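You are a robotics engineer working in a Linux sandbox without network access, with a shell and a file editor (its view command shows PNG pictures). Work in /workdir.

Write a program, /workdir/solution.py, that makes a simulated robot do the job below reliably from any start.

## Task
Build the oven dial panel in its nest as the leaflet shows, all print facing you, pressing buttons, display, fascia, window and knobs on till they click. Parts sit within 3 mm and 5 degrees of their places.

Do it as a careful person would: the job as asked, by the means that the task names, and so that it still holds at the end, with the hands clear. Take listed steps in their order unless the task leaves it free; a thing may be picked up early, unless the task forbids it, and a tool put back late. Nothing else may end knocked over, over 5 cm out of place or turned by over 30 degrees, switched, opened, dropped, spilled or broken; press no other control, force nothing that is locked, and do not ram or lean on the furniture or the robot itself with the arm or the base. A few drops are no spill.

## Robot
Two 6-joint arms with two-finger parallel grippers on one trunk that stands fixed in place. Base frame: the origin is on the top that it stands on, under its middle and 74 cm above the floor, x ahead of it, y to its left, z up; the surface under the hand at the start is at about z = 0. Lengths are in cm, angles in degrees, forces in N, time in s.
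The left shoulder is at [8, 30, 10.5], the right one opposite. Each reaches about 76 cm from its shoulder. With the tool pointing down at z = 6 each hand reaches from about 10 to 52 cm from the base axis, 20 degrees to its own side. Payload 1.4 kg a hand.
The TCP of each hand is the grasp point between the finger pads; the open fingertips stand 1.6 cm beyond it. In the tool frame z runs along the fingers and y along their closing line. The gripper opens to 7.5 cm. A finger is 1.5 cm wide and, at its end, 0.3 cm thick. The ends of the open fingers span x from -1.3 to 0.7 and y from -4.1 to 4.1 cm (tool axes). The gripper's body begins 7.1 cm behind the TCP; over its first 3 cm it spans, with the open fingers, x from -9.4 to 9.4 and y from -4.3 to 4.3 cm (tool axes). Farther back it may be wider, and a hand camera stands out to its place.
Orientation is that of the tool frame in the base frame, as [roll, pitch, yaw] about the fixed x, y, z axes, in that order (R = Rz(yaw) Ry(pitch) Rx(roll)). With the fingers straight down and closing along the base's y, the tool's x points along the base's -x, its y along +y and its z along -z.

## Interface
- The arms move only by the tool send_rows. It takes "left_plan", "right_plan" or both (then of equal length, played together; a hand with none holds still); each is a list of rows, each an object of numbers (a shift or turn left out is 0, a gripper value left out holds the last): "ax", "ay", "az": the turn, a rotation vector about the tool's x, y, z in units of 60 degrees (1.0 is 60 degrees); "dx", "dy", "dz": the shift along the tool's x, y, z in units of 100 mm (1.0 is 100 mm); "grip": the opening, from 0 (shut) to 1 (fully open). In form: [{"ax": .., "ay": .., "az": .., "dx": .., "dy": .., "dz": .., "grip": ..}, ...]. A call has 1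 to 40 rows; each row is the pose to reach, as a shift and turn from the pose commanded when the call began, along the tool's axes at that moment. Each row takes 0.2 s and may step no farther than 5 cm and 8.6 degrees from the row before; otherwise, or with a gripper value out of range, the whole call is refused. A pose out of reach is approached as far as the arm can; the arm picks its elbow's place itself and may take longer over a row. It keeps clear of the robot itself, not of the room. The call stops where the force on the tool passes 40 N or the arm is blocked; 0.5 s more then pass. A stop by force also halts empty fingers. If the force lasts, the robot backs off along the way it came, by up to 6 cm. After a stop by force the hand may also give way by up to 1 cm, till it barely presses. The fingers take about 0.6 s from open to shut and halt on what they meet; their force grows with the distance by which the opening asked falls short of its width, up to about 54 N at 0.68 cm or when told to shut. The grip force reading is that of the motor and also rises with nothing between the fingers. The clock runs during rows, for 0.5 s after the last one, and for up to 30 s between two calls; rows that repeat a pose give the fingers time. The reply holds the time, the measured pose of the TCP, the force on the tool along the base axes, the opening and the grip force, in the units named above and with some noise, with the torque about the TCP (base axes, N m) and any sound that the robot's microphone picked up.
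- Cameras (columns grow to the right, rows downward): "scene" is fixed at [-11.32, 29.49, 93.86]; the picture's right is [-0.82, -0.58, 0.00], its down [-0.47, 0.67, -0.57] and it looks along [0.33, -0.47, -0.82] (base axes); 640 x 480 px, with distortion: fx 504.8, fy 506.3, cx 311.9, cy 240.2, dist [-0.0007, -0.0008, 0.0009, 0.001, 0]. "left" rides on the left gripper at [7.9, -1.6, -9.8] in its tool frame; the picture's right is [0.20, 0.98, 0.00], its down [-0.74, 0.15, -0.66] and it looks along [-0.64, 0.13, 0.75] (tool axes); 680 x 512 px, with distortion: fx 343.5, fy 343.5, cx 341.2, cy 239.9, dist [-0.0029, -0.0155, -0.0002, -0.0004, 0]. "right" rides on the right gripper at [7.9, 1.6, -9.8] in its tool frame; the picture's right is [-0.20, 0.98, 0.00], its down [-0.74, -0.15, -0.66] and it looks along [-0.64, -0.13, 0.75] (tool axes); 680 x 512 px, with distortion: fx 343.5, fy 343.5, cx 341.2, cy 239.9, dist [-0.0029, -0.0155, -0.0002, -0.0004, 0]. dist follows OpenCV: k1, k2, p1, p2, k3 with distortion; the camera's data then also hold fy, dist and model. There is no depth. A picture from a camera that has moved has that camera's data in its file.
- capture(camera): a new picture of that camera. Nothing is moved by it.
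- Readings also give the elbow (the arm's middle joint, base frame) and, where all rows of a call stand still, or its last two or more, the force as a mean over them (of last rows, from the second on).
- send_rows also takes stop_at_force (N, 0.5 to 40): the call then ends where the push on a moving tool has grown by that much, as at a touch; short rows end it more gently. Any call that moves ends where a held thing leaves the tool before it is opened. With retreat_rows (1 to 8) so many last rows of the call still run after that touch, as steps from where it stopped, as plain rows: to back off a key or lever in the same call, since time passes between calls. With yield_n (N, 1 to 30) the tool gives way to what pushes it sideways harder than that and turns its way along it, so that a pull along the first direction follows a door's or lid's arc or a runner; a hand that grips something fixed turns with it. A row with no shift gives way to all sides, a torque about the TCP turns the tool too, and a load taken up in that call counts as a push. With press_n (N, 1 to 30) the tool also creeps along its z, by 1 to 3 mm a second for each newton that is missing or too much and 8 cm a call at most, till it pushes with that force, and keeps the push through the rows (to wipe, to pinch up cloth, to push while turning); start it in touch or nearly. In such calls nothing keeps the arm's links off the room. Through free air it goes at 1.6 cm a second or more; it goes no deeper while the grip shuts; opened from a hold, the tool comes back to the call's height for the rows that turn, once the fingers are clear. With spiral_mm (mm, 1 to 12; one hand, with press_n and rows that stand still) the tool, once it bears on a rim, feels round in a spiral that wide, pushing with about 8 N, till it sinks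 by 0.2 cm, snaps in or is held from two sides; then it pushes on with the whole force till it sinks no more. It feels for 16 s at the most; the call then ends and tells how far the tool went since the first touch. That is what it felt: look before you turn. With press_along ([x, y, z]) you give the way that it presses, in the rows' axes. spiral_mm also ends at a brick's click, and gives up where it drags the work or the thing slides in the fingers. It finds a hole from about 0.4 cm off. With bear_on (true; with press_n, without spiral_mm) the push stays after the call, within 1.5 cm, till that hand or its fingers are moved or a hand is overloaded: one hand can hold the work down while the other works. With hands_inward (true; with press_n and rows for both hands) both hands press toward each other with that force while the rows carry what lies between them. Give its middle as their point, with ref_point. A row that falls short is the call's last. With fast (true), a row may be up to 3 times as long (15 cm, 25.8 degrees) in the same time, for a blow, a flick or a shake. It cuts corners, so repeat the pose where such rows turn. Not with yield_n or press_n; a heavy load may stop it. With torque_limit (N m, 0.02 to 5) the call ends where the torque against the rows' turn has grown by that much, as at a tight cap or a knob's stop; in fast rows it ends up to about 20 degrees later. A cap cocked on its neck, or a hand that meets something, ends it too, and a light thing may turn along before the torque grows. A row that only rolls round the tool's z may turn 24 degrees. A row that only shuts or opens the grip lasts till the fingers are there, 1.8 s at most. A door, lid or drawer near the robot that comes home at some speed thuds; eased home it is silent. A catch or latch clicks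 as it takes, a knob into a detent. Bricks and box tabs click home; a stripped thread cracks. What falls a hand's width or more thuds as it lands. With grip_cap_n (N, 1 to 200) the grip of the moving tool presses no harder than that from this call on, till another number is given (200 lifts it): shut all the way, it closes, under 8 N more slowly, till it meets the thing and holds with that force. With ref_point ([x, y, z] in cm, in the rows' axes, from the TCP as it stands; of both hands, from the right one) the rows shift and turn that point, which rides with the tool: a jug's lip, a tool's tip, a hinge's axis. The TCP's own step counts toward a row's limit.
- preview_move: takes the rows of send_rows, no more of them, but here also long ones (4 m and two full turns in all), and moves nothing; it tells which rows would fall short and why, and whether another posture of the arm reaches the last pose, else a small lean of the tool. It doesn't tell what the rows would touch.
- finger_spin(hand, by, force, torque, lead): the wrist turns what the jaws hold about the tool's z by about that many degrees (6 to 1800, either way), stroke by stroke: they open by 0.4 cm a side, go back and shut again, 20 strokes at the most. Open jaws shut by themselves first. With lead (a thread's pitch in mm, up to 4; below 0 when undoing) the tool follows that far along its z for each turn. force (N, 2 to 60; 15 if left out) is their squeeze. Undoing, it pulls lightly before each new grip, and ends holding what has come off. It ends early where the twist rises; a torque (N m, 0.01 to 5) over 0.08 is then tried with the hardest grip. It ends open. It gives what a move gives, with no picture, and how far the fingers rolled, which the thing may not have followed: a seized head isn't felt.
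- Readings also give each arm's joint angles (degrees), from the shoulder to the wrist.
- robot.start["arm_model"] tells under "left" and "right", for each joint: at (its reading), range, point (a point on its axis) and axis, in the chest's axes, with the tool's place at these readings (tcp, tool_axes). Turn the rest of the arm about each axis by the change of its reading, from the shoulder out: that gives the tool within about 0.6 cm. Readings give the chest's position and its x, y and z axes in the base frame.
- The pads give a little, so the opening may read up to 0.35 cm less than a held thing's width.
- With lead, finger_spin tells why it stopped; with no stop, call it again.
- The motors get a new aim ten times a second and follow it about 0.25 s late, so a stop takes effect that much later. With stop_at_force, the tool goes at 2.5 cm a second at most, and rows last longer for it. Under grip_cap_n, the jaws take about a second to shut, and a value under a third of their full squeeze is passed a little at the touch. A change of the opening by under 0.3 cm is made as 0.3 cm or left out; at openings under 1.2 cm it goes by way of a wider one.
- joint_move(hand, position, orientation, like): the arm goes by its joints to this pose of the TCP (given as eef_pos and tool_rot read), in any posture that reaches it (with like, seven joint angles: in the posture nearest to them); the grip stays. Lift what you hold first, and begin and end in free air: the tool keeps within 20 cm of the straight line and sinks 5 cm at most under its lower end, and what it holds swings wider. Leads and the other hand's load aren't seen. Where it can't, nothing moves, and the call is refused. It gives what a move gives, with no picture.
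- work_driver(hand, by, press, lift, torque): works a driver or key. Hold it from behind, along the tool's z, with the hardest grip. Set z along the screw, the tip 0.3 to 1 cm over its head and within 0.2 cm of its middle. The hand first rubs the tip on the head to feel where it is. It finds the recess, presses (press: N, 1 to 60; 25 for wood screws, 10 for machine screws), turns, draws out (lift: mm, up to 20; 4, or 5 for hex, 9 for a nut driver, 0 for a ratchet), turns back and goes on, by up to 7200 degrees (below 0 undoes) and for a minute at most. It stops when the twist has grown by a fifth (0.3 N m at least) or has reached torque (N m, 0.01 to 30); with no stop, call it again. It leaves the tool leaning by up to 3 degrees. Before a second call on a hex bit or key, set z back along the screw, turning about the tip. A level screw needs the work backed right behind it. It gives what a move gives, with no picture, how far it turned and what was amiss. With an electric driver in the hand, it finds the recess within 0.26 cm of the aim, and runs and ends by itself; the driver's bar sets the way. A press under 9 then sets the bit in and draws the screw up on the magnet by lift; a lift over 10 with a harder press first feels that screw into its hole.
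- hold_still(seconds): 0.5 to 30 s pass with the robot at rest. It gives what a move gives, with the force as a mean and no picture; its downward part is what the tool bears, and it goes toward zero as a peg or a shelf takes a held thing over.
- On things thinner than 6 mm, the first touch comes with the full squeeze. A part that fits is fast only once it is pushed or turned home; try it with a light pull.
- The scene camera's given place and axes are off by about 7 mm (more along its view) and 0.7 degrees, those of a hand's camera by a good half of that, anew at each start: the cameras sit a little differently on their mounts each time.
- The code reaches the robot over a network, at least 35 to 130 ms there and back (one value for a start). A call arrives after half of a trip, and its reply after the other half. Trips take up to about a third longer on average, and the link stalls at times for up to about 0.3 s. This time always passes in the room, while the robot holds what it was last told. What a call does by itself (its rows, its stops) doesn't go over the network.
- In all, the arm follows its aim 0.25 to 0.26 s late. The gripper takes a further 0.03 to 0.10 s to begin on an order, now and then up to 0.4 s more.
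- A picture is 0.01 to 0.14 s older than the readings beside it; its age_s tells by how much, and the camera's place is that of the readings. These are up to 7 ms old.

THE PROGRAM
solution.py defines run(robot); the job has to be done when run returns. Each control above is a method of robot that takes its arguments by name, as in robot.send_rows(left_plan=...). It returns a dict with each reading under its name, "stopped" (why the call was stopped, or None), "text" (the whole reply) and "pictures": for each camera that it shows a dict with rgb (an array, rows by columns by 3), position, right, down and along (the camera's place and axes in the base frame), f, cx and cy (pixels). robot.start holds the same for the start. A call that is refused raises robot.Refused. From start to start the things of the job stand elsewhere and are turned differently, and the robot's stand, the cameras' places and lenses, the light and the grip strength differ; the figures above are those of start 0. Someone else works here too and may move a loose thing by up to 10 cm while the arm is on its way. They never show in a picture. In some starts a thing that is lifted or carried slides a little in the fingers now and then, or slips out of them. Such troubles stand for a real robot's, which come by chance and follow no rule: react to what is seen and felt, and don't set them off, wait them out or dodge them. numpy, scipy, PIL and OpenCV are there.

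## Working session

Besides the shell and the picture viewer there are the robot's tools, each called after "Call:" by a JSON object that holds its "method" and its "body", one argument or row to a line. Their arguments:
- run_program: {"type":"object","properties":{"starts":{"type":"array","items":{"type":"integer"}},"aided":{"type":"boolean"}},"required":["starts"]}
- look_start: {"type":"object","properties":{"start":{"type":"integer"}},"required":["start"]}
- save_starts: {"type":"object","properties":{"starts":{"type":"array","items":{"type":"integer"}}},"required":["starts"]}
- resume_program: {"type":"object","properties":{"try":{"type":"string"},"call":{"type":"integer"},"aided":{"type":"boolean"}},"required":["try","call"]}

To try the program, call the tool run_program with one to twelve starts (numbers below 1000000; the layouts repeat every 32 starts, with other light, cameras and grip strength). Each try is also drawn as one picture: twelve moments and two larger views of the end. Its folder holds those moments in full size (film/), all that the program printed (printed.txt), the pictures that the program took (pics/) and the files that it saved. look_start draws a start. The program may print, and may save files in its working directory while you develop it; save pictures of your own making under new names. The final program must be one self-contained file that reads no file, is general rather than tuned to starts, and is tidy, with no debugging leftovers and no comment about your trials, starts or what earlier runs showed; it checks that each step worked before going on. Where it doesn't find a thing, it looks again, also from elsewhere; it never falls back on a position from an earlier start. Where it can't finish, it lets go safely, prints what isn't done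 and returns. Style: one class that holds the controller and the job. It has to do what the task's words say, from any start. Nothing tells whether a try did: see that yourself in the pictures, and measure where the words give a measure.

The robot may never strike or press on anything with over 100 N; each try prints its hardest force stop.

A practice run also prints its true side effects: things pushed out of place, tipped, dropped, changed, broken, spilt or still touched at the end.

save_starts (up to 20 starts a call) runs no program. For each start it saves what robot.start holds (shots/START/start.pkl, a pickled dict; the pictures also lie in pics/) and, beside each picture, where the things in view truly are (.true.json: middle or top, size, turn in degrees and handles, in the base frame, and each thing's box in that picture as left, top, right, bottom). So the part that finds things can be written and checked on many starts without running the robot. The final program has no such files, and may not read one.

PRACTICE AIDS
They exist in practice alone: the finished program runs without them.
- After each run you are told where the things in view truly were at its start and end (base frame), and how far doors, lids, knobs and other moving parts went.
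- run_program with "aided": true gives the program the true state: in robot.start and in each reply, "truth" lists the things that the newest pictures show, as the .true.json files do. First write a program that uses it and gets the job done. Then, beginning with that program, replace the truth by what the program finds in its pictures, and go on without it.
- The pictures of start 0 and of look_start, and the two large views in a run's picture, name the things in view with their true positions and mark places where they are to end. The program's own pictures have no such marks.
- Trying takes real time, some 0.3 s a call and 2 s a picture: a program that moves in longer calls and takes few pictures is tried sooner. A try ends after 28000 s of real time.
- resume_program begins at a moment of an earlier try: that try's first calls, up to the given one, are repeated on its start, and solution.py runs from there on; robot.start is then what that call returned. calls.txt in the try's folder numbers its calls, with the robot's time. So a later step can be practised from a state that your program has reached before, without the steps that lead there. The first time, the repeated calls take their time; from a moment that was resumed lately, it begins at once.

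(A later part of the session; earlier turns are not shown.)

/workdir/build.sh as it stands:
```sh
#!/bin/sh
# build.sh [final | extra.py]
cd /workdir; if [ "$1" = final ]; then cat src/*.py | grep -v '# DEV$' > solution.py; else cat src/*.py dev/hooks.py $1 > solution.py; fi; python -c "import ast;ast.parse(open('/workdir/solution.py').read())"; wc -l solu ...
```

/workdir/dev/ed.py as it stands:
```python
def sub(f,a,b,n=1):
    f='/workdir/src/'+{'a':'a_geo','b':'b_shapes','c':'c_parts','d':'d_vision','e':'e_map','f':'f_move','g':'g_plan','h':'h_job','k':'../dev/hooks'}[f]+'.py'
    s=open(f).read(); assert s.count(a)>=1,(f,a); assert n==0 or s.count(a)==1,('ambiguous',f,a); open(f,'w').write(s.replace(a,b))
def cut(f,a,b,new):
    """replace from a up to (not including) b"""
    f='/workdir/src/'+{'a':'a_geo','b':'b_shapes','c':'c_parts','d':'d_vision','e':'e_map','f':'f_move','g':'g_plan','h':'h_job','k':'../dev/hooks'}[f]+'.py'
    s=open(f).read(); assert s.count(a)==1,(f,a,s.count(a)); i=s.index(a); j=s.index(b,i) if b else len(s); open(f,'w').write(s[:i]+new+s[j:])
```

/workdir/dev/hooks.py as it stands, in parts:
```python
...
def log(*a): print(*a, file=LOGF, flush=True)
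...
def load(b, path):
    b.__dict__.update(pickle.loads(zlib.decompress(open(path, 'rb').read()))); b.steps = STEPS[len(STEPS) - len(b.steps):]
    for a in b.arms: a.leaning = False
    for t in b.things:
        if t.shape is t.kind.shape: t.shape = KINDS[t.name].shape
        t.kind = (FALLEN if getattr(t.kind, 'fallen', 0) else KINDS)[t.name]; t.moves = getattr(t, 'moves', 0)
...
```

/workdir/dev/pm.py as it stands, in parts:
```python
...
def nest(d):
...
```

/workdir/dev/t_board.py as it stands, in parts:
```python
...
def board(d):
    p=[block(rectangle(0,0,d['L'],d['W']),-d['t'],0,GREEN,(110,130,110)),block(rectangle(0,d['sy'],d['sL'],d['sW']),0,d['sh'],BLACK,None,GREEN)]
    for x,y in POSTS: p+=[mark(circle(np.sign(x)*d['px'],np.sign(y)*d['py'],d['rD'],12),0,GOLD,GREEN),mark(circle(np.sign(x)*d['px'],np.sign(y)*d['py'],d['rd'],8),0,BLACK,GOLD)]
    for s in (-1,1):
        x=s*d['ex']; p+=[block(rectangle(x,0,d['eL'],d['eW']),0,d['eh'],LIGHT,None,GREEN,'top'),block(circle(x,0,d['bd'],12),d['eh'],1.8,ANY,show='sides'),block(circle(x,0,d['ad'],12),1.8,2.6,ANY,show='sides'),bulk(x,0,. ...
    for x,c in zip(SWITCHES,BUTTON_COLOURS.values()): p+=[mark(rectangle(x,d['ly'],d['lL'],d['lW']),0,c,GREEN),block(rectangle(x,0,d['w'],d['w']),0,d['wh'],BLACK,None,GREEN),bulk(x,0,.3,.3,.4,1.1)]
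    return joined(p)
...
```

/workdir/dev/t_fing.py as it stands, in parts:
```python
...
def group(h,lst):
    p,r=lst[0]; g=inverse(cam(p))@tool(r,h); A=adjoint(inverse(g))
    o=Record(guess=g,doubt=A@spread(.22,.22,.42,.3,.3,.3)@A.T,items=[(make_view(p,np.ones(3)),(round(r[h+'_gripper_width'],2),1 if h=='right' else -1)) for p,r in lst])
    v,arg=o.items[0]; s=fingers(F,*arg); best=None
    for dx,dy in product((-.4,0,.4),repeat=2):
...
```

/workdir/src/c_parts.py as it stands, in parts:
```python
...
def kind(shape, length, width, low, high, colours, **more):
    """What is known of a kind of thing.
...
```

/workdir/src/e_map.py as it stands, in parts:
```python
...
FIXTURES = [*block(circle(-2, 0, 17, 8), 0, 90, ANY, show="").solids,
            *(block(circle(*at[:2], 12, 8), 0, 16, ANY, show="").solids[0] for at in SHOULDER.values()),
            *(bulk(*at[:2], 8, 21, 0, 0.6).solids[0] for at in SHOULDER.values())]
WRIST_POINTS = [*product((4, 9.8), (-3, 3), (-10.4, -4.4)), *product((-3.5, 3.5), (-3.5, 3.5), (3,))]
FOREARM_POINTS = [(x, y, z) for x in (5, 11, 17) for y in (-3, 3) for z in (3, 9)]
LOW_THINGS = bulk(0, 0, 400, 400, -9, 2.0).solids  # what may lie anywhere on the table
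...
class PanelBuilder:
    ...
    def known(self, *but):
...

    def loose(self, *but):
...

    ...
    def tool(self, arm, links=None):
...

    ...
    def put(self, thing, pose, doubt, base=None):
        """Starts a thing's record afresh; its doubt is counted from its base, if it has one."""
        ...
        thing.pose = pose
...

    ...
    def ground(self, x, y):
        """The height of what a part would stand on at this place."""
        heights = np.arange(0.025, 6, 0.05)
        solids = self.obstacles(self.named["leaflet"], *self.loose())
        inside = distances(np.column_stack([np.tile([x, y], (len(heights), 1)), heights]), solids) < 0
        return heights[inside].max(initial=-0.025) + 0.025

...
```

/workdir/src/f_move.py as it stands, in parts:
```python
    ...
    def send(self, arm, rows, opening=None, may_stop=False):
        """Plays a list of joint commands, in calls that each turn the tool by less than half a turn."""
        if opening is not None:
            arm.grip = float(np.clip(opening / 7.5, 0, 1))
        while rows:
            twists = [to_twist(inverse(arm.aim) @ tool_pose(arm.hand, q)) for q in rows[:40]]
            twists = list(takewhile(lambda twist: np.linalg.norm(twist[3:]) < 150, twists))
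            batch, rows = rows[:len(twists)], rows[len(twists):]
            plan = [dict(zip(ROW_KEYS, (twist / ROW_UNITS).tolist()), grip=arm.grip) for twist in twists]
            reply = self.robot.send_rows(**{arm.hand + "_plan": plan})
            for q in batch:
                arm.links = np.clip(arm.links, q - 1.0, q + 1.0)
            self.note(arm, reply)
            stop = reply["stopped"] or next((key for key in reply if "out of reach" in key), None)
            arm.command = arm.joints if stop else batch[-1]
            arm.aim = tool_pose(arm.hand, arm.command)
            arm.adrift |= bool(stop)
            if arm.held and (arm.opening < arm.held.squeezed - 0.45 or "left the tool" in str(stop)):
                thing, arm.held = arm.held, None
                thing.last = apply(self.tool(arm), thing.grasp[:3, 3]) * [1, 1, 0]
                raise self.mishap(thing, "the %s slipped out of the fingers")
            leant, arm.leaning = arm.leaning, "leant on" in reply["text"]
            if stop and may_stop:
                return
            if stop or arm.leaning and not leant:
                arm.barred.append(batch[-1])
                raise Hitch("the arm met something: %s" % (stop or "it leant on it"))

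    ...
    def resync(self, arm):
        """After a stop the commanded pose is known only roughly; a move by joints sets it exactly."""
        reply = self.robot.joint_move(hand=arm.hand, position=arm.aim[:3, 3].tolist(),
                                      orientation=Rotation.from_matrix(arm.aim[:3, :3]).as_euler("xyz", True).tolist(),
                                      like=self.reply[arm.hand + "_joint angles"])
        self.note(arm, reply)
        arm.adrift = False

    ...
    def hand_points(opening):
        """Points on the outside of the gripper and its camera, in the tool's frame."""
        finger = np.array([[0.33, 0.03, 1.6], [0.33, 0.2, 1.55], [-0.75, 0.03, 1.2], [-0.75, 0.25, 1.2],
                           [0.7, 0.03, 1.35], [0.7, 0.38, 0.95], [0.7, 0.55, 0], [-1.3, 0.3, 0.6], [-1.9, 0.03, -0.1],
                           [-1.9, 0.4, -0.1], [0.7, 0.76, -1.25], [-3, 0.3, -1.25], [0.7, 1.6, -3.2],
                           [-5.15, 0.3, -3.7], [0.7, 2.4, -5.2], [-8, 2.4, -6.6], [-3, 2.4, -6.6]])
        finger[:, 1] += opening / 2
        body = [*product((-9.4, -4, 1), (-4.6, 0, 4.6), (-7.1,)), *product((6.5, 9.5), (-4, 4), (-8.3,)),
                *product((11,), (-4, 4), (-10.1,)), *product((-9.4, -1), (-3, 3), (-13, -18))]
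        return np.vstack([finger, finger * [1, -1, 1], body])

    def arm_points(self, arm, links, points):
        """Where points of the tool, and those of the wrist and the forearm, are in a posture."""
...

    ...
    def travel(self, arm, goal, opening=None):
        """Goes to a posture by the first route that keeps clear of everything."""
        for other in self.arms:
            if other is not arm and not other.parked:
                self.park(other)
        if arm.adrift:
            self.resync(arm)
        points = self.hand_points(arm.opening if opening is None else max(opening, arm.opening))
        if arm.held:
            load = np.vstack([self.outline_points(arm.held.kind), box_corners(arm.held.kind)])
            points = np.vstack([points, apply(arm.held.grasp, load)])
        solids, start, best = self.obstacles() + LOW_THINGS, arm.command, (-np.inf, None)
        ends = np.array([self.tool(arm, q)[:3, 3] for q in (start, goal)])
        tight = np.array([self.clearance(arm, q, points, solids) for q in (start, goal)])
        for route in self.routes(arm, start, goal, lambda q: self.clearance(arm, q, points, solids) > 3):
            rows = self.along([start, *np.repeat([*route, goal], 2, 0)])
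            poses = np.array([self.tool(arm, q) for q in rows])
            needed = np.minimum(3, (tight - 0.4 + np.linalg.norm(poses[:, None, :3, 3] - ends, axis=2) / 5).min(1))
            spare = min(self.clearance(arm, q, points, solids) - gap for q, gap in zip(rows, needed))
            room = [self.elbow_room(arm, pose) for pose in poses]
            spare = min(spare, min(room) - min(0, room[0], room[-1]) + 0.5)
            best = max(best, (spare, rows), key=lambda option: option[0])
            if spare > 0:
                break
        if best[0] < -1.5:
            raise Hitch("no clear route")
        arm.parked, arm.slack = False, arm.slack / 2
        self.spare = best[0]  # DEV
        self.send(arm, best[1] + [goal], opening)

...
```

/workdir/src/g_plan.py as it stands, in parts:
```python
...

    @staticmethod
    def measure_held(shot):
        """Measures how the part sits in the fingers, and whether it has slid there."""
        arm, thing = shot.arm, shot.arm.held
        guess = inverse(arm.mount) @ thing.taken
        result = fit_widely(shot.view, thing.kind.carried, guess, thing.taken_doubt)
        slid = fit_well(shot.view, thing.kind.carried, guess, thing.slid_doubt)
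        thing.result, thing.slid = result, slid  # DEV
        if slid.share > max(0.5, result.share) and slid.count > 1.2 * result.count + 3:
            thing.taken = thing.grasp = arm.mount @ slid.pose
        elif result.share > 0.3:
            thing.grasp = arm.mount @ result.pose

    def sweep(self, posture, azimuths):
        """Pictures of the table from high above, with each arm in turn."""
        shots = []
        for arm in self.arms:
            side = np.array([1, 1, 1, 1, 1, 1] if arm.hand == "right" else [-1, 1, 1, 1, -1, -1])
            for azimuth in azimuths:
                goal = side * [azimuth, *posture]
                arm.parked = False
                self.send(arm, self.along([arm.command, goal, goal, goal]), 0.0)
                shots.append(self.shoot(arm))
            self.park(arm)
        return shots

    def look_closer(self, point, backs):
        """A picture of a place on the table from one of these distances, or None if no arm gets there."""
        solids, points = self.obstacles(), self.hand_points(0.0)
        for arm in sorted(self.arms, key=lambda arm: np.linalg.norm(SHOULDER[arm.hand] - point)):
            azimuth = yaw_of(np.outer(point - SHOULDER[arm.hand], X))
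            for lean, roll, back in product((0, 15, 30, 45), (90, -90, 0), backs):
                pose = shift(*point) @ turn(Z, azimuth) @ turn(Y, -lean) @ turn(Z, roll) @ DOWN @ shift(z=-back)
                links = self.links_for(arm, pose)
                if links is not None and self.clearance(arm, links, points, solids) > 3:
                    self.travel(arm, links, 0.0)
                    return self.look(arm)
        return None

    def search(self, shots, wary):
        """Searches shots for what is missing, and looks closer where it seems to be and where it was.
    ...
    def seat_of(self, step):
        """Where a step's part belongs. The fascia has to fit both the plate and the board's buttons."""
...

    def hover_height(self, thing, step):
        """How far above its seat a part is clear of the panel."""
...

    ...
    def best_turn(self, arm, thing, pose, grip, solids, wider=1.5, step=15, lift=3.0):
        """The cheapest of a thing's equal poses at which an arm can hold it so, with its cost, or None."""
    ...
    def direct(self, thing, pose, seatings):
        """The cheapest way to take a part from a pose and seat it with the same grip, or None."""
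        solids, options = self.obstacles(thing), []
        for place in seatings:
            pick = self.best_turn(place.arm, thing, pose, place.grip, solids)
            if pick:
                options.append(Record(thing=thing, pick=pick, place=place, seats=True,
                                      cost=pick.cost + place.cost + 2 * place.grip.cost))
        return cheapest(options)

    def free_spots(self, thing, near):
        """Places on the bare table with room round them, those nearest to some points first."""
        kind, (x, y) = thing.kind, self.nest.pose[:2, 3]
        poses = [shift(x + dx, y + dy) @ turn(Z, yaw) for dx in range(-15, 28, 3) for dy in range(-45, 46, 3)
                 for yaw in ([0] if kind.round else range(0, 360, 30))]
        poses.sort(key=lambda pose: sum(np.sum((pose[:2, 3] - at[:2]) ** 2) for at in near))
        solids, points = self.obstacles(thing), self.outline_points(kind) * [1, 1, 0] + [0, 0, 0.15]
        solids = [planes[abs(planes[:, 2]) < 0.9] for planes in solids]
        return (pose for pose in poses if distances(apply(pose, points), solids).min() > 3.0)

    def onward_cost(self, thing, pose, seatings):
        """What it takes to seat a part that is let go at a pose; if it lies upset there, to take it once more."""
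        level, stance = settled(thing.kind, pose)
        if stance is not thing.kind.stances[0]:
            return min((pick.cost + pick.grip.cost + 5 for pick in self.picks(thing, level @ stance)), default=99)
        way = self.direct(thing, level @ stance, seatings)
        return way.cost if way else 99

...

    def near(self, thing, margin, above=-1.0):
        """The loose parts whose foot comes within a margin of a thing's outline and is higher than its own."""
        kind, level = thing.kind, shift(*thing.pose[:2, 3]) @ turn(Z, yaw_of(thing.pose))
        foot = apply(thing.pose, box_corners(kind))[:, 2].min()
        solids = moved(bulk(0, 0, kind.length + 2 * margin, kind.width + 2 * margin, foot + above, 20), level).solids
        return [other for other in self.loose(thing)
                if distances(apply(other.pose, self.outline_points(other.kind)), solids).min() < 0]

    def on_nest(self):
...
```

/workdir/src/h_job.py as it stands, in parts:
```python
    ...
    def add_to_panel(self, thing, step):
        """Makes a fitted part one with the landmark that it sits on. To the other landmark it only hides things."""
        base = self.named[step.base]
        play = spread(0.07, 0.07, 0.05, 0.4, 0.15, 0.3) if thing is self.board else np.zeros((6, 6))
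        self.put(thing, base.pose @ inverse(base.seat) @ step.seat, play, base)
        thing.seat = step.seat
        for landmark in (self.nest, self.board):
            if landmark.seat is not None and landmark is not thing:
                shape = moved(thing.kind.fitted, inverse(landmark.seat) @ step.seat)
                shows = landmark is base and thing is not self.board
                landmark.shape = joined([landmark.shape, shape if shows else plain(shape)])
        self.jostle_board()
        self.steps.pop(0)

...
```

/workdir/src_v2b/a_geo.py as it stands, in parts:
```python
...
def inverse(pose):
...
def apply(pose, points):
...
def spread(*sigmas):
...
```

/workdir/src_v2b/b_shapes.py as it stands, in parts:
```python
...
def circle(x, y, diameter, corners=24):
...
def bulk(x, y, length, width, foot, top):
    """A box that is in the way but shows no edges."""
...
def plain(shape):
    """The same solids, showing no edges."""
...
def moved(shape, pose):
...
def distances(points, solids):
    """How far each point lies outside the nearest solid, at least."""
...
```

```bash
cd /workdir/dev; export OMP_NUM_THREADS=1 OPENBLAS_NUM_THREADS=1; cp -r ../src ../src_v2c; cat > /tmp/e1.py <<'E'
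from ed import *
import re
sub('e','''WRIST_POINTS =''','''HAND_BODY = [*bulk(-4.15, 0, 10.5, 9.2, -18, -6.6).solids, *bulk(5, 0, 10, 8, -13, -8.3).solids]
WRIST_POINTS =''')
sub('e','solids = self.obstacles(self.named["leaflet"], *self.loose())','solids = self.obstacles(self.named["leaflet"], *self.loose()).solids')
cut('f','    @staticmethod\n    def outline_points','    @staticmethod\n    def elbow_room','''    @staticmethod
    def outline_points(kind):
        """Points round the foot of a thing, in its own frame."""
        if kind.round:
            return np.column_stack([circle(0, 0, kind.width, 8), np.full(8, kind.low)])
        xs = np.linspace(-kind.length / 2, kind.length / 2, int(kind.length / 2) + 2)
        return np.array(list(product(xs, (-kind.width / 2, 0, kind.width / 2), (kind.low,))))

    def obstacles(self, *but):
        """The solids that are in the way, and points round the foot and the top of each thing."""
        solids, rims = list(FIXTURES), [-99 * Z]
        for thing in self.known(*but):
            foot = self.outline_points(thing.kind)
            solids += moved(plain(thing.kind.body), thing.pose).solids
            rims += [apply(thing.pose, rim) for rim in (foot, foot + (thing.kind.high - thing.kind.low) * Z)]
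        return Record(solids=solids, rims=np.vstack(rims))

    @staticmethod
    def body_room(tool, obstacles):
        """The least distance of the gripper's body from the things, of which thin ones may pass between its points."""
        return distances(apply(inverse(tool), obstacles.rims), HAND_BODY).min()

    def clearance(self, arm, links, points, obstacles):
        """The least distance of the arm, with these points of its tool, from the table and the obstacles."""
        points, body = self.arm_points(arm, links, points), self.body_room(self.tool(arm, links), obstacles)
        return min(distances(points, obstacles.solids).min(), points[:, 2].min(), body)

''')
sub('f','solids, start, best = self.obstacles() + LOW_THINGS, arm.command, (-np.inf, None)','obstacles, start, best = self.obstacles(), arm.command, (-np.inf, None)\n        obstacles.solids += LOW_THINGS')
sub('f','self.clearance(arm, q, points, solids)','self.clearance(arm, q, points, obstacles)',0)
sub('f','''[-1.9, 0.4, -0.1], [0.7, 0.76, -1.25], [-3, 0.3, -1.25], [0.7, 1.6, -3.2],
                           [-5.15, 0.3, -3.7], [0.7, 2.4, -5.2], [-8, 2.4, -6.6], [-3, 2.4, -6.6]])''','''[-1.9, 0.4, -0.1], [0.7, 0.76, -1.25], [-3, 0.3, -1.25], [0.7, 1.6, -3.2], [-4.1, 0.3, -2.5],
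                           [-5.15, 0.3, -3.7], [-6.6, 0.3, -5.2], [0.7, 2.4, -5.2], [-8, 2.4, -6.6], [-3, 2.4, -6.6]])''')
f='/workdir/src/g_plan.py'; s=open(f).read()
i=s.index('    def free_spots'); j=s.index('    def onward_cost'); k=s.index('    def near(')
s=s[:i].replace('solids','obstacles')+s[i:j].replace('self.obstacles(thing),','self.obstacles(thing).solids,')+s[j:k].replace('solids','obstacles')+s[k:]
open(f,'w').write(s)
sub('g','''        gap, lowest = min(distances(points + up * Z, obstacles).min() for up in (0, 1.5, 3)), points[:, 2].min()
''','''        gap = min(distances(points + up * Z, obstacles.solids).min() for up in (0, 1.5, 3))
        gap, lowest = min(gap, self.body_room(tool, obstacles) - 1.0), points[:, 2].min()
''')
sub('h','''        play = spread(0.07, 0.07, 0.05, 0.4, 0.15, 0.3) if thing is self.board else np.zeros((6, 6))
        self.put(thing, base.pose @ inverse(base.seat) @ step.seat, play, base)
        thing.seat = step.seat
''','''        self.put(thing, base.pose @ inverse(base.seat) @ step.seat, np.zeros((6, 6)), base)
        thing.seat = step.seat
        if thing.name in ("board", "fascia"):  # the board has play on its posts, and the fascia centres it anew
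            self.put(self.board, self.nest.pose @ self.board.seat, spread(0.07, 0.07, 0.05, 0.4, 0.15, 0.3), self.nest)
''')
E
python - <<E
exec(open('/tmp/e1.py').read())
E
cd ..; ./build.sh; awk 'length>120{print FILENAME": "FNR}' src/*.py; cd dev; S=$(cat /tmp/states); A=$(echo $S | tr ' ' '\n' | head -15); B=$(echo $S | tr ' ' '\n' | tail -15); (python mock.py $A > /tmp/mA.txt 2>&1 &); python mock.py $B /workdir/runs/029_start116/state2[0-9].pkl > /tmp/mB.txt 2>&1; sleep 20; cat /tmp/mA.txt /tmp/mB.txt
```

```text
1954 solution.py
src/g_plan.py: 142
100 calls 486 t 13 [] relays ['yellow', 'display', 'display', 'fascia', 'knob'] max cost 1.3
101 calls 417 t 9 [] relays ['board', 'window'] max cost 1.9
102 calls 435 t 11 [] relays ['board', 'display', 'fascia'] max cost 1.9
103 calls 486 t 15 [] relays ['display', 'board', 'yellow', 'fascia', 'knob'] max cost 1.8
104 calls 421 t 11 [] relays ['board', 'fascia'] max cost 1.3
105 calls 448 t 15 [] relays ['display', 'board', 'fascia'] max cost 1.6
106 calls 420 t 10 [] relays ['board', 'board'] max cost 0.9
107 calls 442 t 32 [] relays ['board', 'display', 'fascia'] max cost 1.2
96 calls 441 t 11 [] relays ['board', 'display', 'window'] max cost 1.9
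97 calls 469 t 17 [] relays ['yellow', 'display', 'fascia', 'knob'] max cost 1.8
98 calls 482 t 26 [] relays ['plate', 'board', 'display', 'display', 'fascia'] max cost 1.5
99 calls 398 t 9 [] relays ['board'] max cost 0.8
77 calls 445 t 13 [] relays ['display', 'fascia', 'knob'] max cost 1.6
78 calls 419 t 10 [] relays ['board', 'window'] max cost 0.7
79 calls 493 t 15 [] relays ['yellow', 'display', 'display', 'fascia', 'knob'] max cost 1.4
80 calls 404 t 9 [] relays ['fascia'] max cost 1.8
81 calls 405 t 9 [] relays ['display'] max cost 1.1
82 calls 470 t 14 [] relays ['red', 'yellow', 'fascia', 'knob'] max cost 2.1
83 calls 465 t 16 [] relays ['plate', 'board', 'display', 'window'] max cost 2.8
84 calls 491 t 26 [] relays ['red', 'yellow', 'display', 'fascia', 'knob'] max cost 1.2
85 calls 422 t 10 [] relays ['display', 'window'] max cost 1.2
86 calls 425 t 23 [] relays ['board', 'fascia'] max cost 1.7
87 calls 438 t 13 [] relays ['board', 'display', 'fascia'] max cost 0.9
89 calls 406 t 18 [] relays ['fascia'] max cost 0.9
90 calls 472 t 30 [] relays ['display', 'plate', 'board', 'fascia', 'window'] max cost 0.9
91 calls 472 t 13 [] relays ['board', 'yellow', 'fascia', 'knob'] max cost 1.7
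92 calls 436 t 13 [] relays ['display', 'board', 'fascia'] max cost 1.3
93 calls 418 t 14 [] relays ['board', 'fascia'] max cost 1.7
94 calls 433 t 10 [] relays ['display', 'fascia'] max cost 1.2
95 calls 405 t 8 [] relays ['display'] max cost 0.7
116 calls 489 t 18 [] relays ['red', 'yellow', 'display', 'fascia', 'knob'] max cost 1.5
```

```bash
cd /workdir; cat > dev/downs.py <<'E'
"""downs.py RUNS..: set-downs that stopped early, settles that didn't converge"""
import sys,glob,re
import numpy as np
for run in sys.argv[1:]:
  for d in sorted(glob.glob(f'/workdir/runs/{run}_start*'),key=lambda p:int(p.split('start')[1])):
    out=[]; mode=None
    for l in open(d+'/log.txt'):
        if l.startswith('  take'): name=l.split()[1]; mode='take'
        elif l.startswith('  set down'): mode='down'
        elif l.startswith('  seat'): mode='seat'
        elif 'lower: left' in l and mode=='down':
            v=float(l.split()[2])
            if v>0.3: out.append('%s down %.2f F%s'%(name,v,l.split('F')[1].strip()))
        elif 'settle 8' in l:
            e=np.array(re.search(r'\[(.*?)\]',l).group(1).split(),float)
            if np.linalg.norm(e)>0.22: out.append('%s %s settle %s'%(name,mode,e))
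    if out: print(d[14:],'; '.join(out))
E
python dev/downs.py 024 028 029
```

```text
024_start86 knob take settle [-0.11  0.15 -0.23]
024_start90 plate seat settle [ 0.17 -0.3   0.76]; plate seat settle [ 0.06 -0.29  0.73]; plate seat settle [-0.02 -0.44  0.57]; plate seat settle [ 0.16 -0.34  0.84]; plate seat settle [ 0.24 -0.49  1.14]; plate seat settle [ 0.19 -0.4   1.21]; plate seat settle [ 0.08 -0.42  1.14]; plate seat settle [ 0.17 -0.43  1.12]; plate seat settle [ 0.09 -0.34  1.13]; plate seat settle [ 0.04 -0.26  1.03]; plate seat settle [ 0.04 -0.19  0.91]; plate seat settle [ 0.02 -0.24  0.92]; plate seat settle [-0.03 -0.35  0.84]; plate seat settle [-0.07 -0.35  0.81]; plate seat settle [-0.09 -0.34  0.84]; plate seat settle [ 0.12 -0.23  0.83]; plate seat settle [ 0.11 -0.28  0.88]; plate seat settle [ 0.18 -0.27  0.91]; plate seat settle [ 0.15 -0.19  0.89]; plate seat settle [ 0.05 -0.35  0.88]; plate seat settle [ 0.08 -0.17  0.77]; plate seat settle [ 0.06 -0.1   0.82]; plate seat settle [ 0.1  -0.14  0.83]; plate seat settle [ 0.1  -0.23  0.84]; plate seat settle [ 0.07 -0.44  0.9 ]; plate seat settle [ 0.1  -0.34  0.98]; plate seat settle [-0.02 -0.48  1.14]; plate seat settle [ 0.38 -0.49  1.23]; plate seat settle [ 0.26 -0.47  1.23]; plate seat settle [ 0.41 -0.6   1.25]; plate seat settle [ 0.11 -0.17  1.02]; plate seat settle [ 0.16 -0.29  1.04]; plate seat settle [ 0.09 -0.25  1.05]; plate seat settle [ 0.15 -0.3   0.8 ]; plate seat settle [ 0.16 -0.35  0.89]; plate seat settle [ 0.16 -0.28  0.76]; window seat settle [ 0.06 -0.16  0.19]; window seat settle [-0.18  0.34 -0.22]
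024_start91 yellow down 0.37 F[0.8, 3.7, 6.0]
024_start93 fascia down 0.67 F[1.1, 1.7, 4.1]
024_start94 yellow take settle [ 0.02 -0.09 -0.3 ]
028_start103 fascia seat settle [-0.06  0.07 -0.2 ]
028_start104 fascia down 0.31 F[0.7, 4.9, 6.8]
028_start107 display take settle [ 1.17  0.96 -0.38]
029_start110 board take settle [-0.11 -0.39 -0.34]; board take settle [-0.18 -0.15 -0.08]; board seat settle [-0.39 -0.11 -0.25]; board seat settle [-0.27 -0.09 -0.22]; board seat settle [-0.44 -0.1  -0.15]; red seat settle [-0.42 -0.19 -0.21]; red seat settle [-0.26 -0.13 -0.34]; orange take settle [ 0.08 -0.16 -0.13]; orange seat settle [-0.34 -0.23 -0.21]; orange seat settle [-0.12 -0.08 -0.33]; orange seat settle [-0.12 -0.07 -0.21]; yellow take settle [-0.13  0.21 -0.02]; yellow seat settle [-0.23 -0.08 -0.35]; yellow seat settle [-0.4  -0.14 -0.34]; yellow seat settle [-0.28 -0.12 -0.32]; white seat settle [-0.25 -0.03 -0.25]; white seat settle [-0.19 -0.04 -0.37]; white seat settle [-0.45 -0.   -0.22]; display take settle [-0.36 -0.1   0.15]; display seat settle [-0.32 -0.13 -0.45]; display seat settle [-0.12 -0.08 -0.25]; display seat settle [-0.08 -0.02 -0.33]; fascia seat settle [-0.44 -0.19  0.24]; fascia seat settle [ 0.04 -0.02 -0.45]; fascia seat settle [-0.08 -0.06 -0.53]; window take settle [-0.13  0.1  -0.28]; window take settle [-0.5  -0.31 -0.21]; window seat settle [-0.31 -0.03 -0.25]; window seat settle [-0.16 -0.   -0.22]; knob take settle [-0.    0.02 -0.26]; knob seat settle [-0.18  0.03 -0.28]; knob take settle [-0.24 -0.18  0.01]
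029_start111 yellow down 0.41 F[2.4, 4.1, 6.9]
029_start116 display take settle [ 0.   -0.13  0.18]; display down 0.81 F[0.7, 1.3, 9.4]; fascia seat settle [ 0.18 -0.32  0.39]; fascia seat settle [ 0.18 -0.35  0.4 ]
```

```bash
cd /workdir; n=$(grep -n "HITCH" runs/029_start110/log.txt | head -1 | cut -d: -f1); sed -n "$((n-12)),$((n+32))p" runs/029_start110/log.txt | cut -c1-230; cd dev; python - <<'E'
import pickle,numpy as np
np.set_printoptions(precision=2,suppress=True,linewidth=200)
C=pickle.load(open('/workdir/runs/029_start110/ctl.pkl','rb'))
S=[(i,c) for i,c in enumerate(C) if c[1] in('travel','sweep')]
for i,c in S[:60:1]: print(i,c[0],c[1],c[7],c[5]-c[4])
E
```

```text
      #41 at seat spacer s0.46 n30
    height seen -0.13
    SEATED spacer [ 0.01 -0.01 -0.13 -0.5   0.46 90.  ]
STEP board [0.   0.   2.26] call 173 clock 319.4 real 749 cpu 64
  take board [31.42 14.72  0.76] left tilt 0 w 3.8  cost 0.0 q [-29.  16. 110.  52.   2.   9.] call 173
      #42 accept board s0.75 n515 [31.26 14.73  0.65] yaw 72.4 lean 4.8 
      #43 board s0.72 n468 True moved [ 0.02  0.02 -0.01  0.06  0.03  0.01]
    settle 0 calls [-0.15  0.07  0.13] [ 0.11  0.19 -0.11]
    settle 1 calls [ 0.01 -0.   -0.1 ] [ 0.13  0.2  -0.24]
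    taken: w 3.67 off [-0.   -0.12  0.05 -0.53  0.    0.  ]
  set down at [22.65  7.41  0.16] 60 lean 0 q [-49.  18. 110.  57.   0.  17.]
      TEXT ['stopped in row 13 (left hand): the held thing left the tool; the commanded pose is now the measured one'] call 183
HITCH the board slipped out of the fingers call 183 shot 44 in build>advance>set_down>travel>send
SURVEY call 183 shot 44
    resync [ 0.05  0.63  0.55 -0.36  0.06  0.05]
  leaflet 47.2,-27.8,-93 c255 s0; tray 25.3,-56.6,-88 c70 s81; rest 40.6,8.4,-94 c85 s95; fascia 17.1,-78.6,-2 c53 s77; board 23.2,7.6,60 c1353 s68; window 44.2,3.8,-94 c82 s89; display 11.8,-13.5,162 c89 s80; knob 28.2,-66.7,-0 c
STEP board [0.   0.   2.26] call 212 clock 436.1 real 921 cpu 127
  take board [23.17  7.61  0.36] right tilt 0 w 3.8  cost 0.2 q [73. 36. 80. 62. -2. 76.] call 212
      #55 accept board s0.73 n506 [23.05  7.56  0.36] yaw 60.1 lean 0.9 FALLEN
      #56 board s0.72 n489 True moved [ 0.02  0.03 -0.02 -0.09 -0.03  0.07]
    settle 8 calls [-0.11 -0.39 -0.34] [ 0.86 -0.46  0.32]
    settle 8 calls [-0.18 -0.15 -0.08] [ 0.21 -0.12 -0.09]
    taken: w 3.70 off [-0.   -0.01  0.02  0.09 -0.    0.  ]
  seat board q [ 10.   2. 120.  56.  -2. -11.] call 236
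      #57 held board s0.80 n505 | s0.80 n505 vs taken [-0.   -0.06  0.08 -0.32  0.38 -0.03] w 3.70
      #57 nest s0.58 n201 True moved [-0.19 -0.25  0.03 -0.25  0.43  0.01]
      #58 held board s0.81 n514 | s0.82 n515 vs taken [-0.   -0.06  0.08 -0.35  0.38 -0.03] w 3.70
      #58 nest s0.66 n174 True moved [-0.05 -0.01  0.   -0.01  0.12 -0.02]
    settle 8 calls [-0.39 -0.11 -0.25] [-0.55  0.93  0.06]
      #59 held board s0.82 n519 | s0.82 n520 vs taken [-0.   -0.06  0.08 -0.38  0.38 -0.02] w 3.70
      #59 nest s0.67 n184 True moved [ 0.04 -0.05 -0.   -0.11 -0.05  0.01]
    settle 8 calls [-0.27 -0.09 -0.22] [-0.41  0.65  0.  ]
      #60 held board s0.83 n521 | s0.83 n522 vs taken [-0.   -0.06  0.08 -0.31  0.37 -0.02] w 3.70
      #60 nest s0.63 n172 True moved [-0.03  0.01  0.02 -0.01  0.01  0.01]
    settle 8 calls [-0.44 -0.1  -0.15] [-0.3   0.58 -0.02]
      stage 0.95 [-0.1  -0.04  0.72] F [-3.9, -1.3, -2.1]
      stage 0.65 [-0.01 -0.03  0.34] F [0.6, 0.2, 2.0]
      stage 0.05 [ 0.01 -0.03 -0.04] F [1.3, -0.1, 4.3]
      stage -0.10 [ 0.1  -0.04 -0.06] F [-2.5, -1.1, -1.0]
    lower: left -0.06 [ 0.1  -0.04 -0.06] [ 0.05 -0.22  0.39] F [-2.5, -1.1, -1.0]
    push 6 [ 0.03  0.18 -0.15 -0.17 -0.22  0.4 ] F [2.7, 1.1, 10.8]
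    eased [ 0.    0.17 -0.1 ] F [2.8, 0.5, 4.6]
      #61 nest s0.41 n311 False moved [-0.03 -0.04  0.08  0.04  0.    0.08]
      #61 at seat board s0.79 n543
    height seen -0.07
0 left sweep None [-0.14  0.85  0.28 -0.34 -0.84  0.15]
1 left sweep None [ 0.3   0.53 -0.17 -0.04 -0.56 -0.16]
2 left sweep None [ 0.04  0.49 -0.13  0.04 -0.33 -0.05]
3 left sweep None [ 0.51 -0.    0.5  -0.95 -0.57 -0.51]
4 left sweep None [ 0.59 -0.63  0.91 -0.77 -0.68 -0.57]
5 left travel None [-0.34  0.66 -0.67 -0.19  0.38 -0.05]
6 right sweep None [ 0.32  0.58  0.32 -0.18  0.6  -0.6 ]
7 right sweep None [-0.06  0.31 -0.78  0.36  0.56 -0.36]
8 right sweep None [-0.21  0.58 -0.68  0.44  0.58 -0.12]
9 right sweep None [-0.31  0.7  -0.68  0.5   0.51 -0.09]
10 right sweep None [-0.73  0.51 -0.6   0.14  0.59  0.4 ]
11 right travel None [ 0.1   0.56 -0.69  0.12 -0.39  0.67]
12 right travel None [ 0.16 -0.7   0.39  0.6   0.53 -0.38]
13 right travel None [-0.16 -0.37 -1.15  0.9   0.38  0.05]
18 right travel plate [ 0.14 -0.37 -0.04  0.28 -0.38  0.08]
34 right travel None [ 0.1  -0.43 -0.78  0.54 -0.23 -0.16]
39 right travel spacer [-0.27 -0.23 -0.47  0.51  0.43  0.4 ]
58 right travel None [ 0.05 -0.56 -1.22  1.12 -0.27 -0.03]
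63 right travel spacer [-0.07 -0.49 -0.22  0.57  0.24 -0.02]
79 right travel None [-0.04 -0.3  -0.67  0.68 -0.19 -0.01]
84 right travel spacer [-0.19  0.08 -0.36  0.49  0.15 -0.21]
100 right travel None [ 0.3  -1.01  0.25  0.07 -0.14  0.31]
107 right travel spacer [-0.05  0.36 -0.42  0.32  0.31 -0.42]
127 right travel None [ 0.5   0.1   1.18 -0.78 -0.64  0.19]
128 left travel None [ 0.41 -1.05 -0.12  0.33 -0.3  -0.44]
135 left travel None [-0.45  0.13  0.98 -0.6   0.59  0.63]
136 left sweep None [-0.32 -0.74  1.03  0.21 -0.4   0.46]
137 left sweep None [ 0.13  1.08 -0.64  0.29 -0.45 -0.33]
138 left sweep None [ 0.49  0.66 -0.46 -0.3  -0.51 -0.53]
139 left sweep None [ 0.31 -0.35  0.14 -0.19 -0.73 -0.34]
140 left sweep None [ 0.35 -0.97  1.29 -0.36 -0.48 -0.38]
141 left travel None [-0.18  0.44 -0.31 -0.33  0.23 -0.21]
142 right sweep None [ 0.54 -1.    1.83 -0.8   0.13 -0.1 ]
143 right sweep None [-0.12 -0.47  1.83 -0.95 -0.06  0.14]
144 right sweep None [ 0.06  0.07  0.7  -0.26  0.14  0.06]
145 right sweep None [-0.41  0.01  2.32 -1.41  0.42  0.51]
146 right sweep None [-0.05 -0.46  1.79 -0.57  0.52  0.22]
147 right travel None [ 0.8   0.56  0.28 -0.64 -1.14  0.19]
148 right travel None [ 0.55 -0.22  0.95 -0.25 -0.25 -0.34]
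149 right travel None [ 0.2  -0.84  0.85 -0.23  0.25  0.23]
170 right travel board [ 0.2   0.08  0.18 -0.2   0.02  0.51]
206 right travel None [ 0.17 -0.56 -0.19  0.03 -0.93  0.23]
220 right travel red [ 0.04  0.37  0.66 -0.17  0.06  0.53]
251 right travel None [ 0.24 -0.23  0.28 -0.34 -0.93  0.26]
264 right travel orange [ 0.2  -0.57  1.17 -0.41 -0.18  0.01]
300 right travel None [ 0.49 -0.48 -0.02 -0.57 -0.84  0.41]
313 right travel yellow [-0.57  0.48  0.7  -0.18 -0.2   1.07]
349 right travel None [ 0.38 -0.13 -0.23 -0.09 -0.47 -0.1 ]
362 right travel white [-0.45 -0.07  0.91 -0.47 -0.1   0.42]
398 right travel None [ 0.39 -0.13 -0.27 -0.2  -0.68  0.19]
407 right travel blue [-0.04  0.44  0.35 -0.38 -0.23  0.51]
427 right travel None [ 0.49 -0.01 -0.34  0.   -0.59 -0.15]
433 right travel green [-0.14 -0.15  0.28 -0.12 -0.27  0.64]
463 right travel None [ 0.31 -0.65  1.18 -0.34 -0.28  0.27]
476 right travel display [ 0.45 -0.1   0.74 -0.32  0.54 -0.1 ]
511 right travel None [ 0.28 -0.6  -0.22 -0.36 -1.09  0.91]
525 right travel fascia [ 0.29 -0.19  0.6  -0.21  0.91 -0.2 ]
563 right travel None [ 0.67  0.32  1.51 -1.14 -0.95  0.51]
564 left travel None [ 0.13 -0.51  0.37  0.41  0.   -0.35]
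572 left travel window [ 0.08  0.71 -0.42  0.33 -0.1   0.45]
```

```bash
cd /workdir/dev; cat > /tmp/e1.py <<'E'
from ed import *
sub('f','''            arm.adrift |= bool(stop)
''','''            for either in self.arms:
                either.adrift |= bool(stop)
''')
sub('f','"""After a stop the commanded pose is known only roughly; a move by joints sets it exactly."""','"""After a stop each hand\'s commanded pose is known only roughly; a move by joints sets it exactly."""')
sub('g','''        obstacles = self.obstacles(thing, *self.on_nest())
        found = (self.best_turn(arm, thing, self.seat_of(step), grip, obstacles, 0.5, 90, self.hover_height(thing, step))
''','''        obstacles, hover = self.obstacles(thing, *self.on_nest()), self.hover_height(thing, step)
        found = (self.best_turn(arm, thing, self.seat_of(step), grip, obstacles, 0.5, 90, hover)
''')
E
python - <<E
exec(open('/tmp/e1.py').read())
E
cd ..; ./build.sh; cat runs/0{19,20,24,25,26,27,28,29}_start*/log.txt | grep TEXT | sed 's/ call [0-9]*//; s/[0-9][0-9.]*/N/g' | sort | uniq -c | sort -rn | cut -c1-260; grep -c "" runs/024_start90/log.txt; grep -n "HITCH\|TEXT" runs/024_start90/log.txt | grep -v snap | cut -c1-200; cat runs/0{24,28,29}_start*/log.txt | grep "HITCH" | sed 's/ call.* in / /' | sort | uniq -c | sort -rn
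```

```text
1955 solution.py
    540       TEXT ['heard: snap']
     40       TEXT ['the left forearm leant on something, up to N N']
      6       TEXT ['stopped in row N (right hand): the held thing left the tool; the commanded pose is now the measured one']
      4       TEXT ['stopped in row N (left hand): the held thing left the tool; the commanded pose is now the measured one']
      2       TEXT ['heard: snap', 'stopped in row N (right hand): the force on the tool passed its limit at N N (the readings are from after the stop); the commanded pose is now the measured one']
      2       TEXT ["left hand out of reach, approached as far as the arm can: row N (row N: the arm would meet the robot's body; short by N cm and N degrees)"]
      1       TEXT ['stopped in row N (left hand): the arm was blocked; the commanded pose is now the measured one']
      1       TEXT ['left hand out of reach, approached as far as the arm can: row N (row N: joint N at its end (N is at the shoulder); short by N cm and N degrees)']
874
7:HITCH the display isn't where it was call 29 shot 12 in build>advance>take>examine
264:HITCH the plate doesn't go in call 543 shot 82 in build>advance>seat>insert
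762:HITCH row 14 steps farther than a row can; nothing moved call 1041 shot 187 in build>advance>seat>insert>push>send>call>_answer
842:      TEXT ['stopped in row 5 (left hand): the arm was blocked; the commanded pose is now the measured one'] call 1169
850:HITCH a straight move is out of reach call 1175 shot 213 in build>advance>seat>press>glide
870:    if len([n for n in NOTES if n.startswith('H:')]) >= MAX_HITCHES: raise RuntimeError('hitches')
      8 HITCH there is no way to take the plate build>advance>plan
      6 HITCH row 13 steps farther than a row can; nothing moved build>advance>seat>insert>push>send>call>_answer
      4 HITCH the spacer isn't where it was build>advance>take>examine
      4 HITCH row 14 steps farther than a row can; nothing moved build>advance>seat>insert>push>send>call>_answer
      4     if len([n for n in NOTES if n.startswith('H:')]) >= MAX_HITCHES: raise RuntimeError('hitches')
      2 HITCH the white isn't where it was build>advance>take>examine
      2 HITCH the red isn't where it was build>advance>take>examine
      2 HITCH the knob isn't where it was build>advance>take>examine
      2 HITCH the fascia slipped out of the fingers build>advance>set_down>travel>send
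      2 HITCH the fascia slipped out of the fingers build>advance>seat>insert>travel>send
      2 HITCH the arm met something: left hand out of reach, approached as far as the arm can build>advance>take>travel>send
      1 HITCH the spacer again isn't where it was build>advance>take>examine
      1 HITCH the plate slipped out of the fingers build>advance>take>rise>glide>steer>send
      1 HITCH the plate isn't where it was build>advance>take>examine
      1 HITCH the plate doesn't go in build>advance>seat>insert
      1 HITCH the knob again isn't where it was build>advance>take>examine
      1 HITCH the green isn't where it was build>advance>take>examine
      1 HITCH the fingers met something over the plate build>advance>take
      1 HITCH the fascia isn't where it was build>advance>take>examine
      1 HITCH the display isn't where it was build>advance>take>examine
      1 HITCH the board slipped out of the fingers build>advance>set_down>travel>send
      1 HITCH the board isn't where it was build>advance>take>examine
      1 HITCH the arm met something: left hand out of reach, approached as far as the arm can build>advance>seat>insert>settle>steer>send
      1 HITCH a straight move is out of reach build>advance>seat>press>glide
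```

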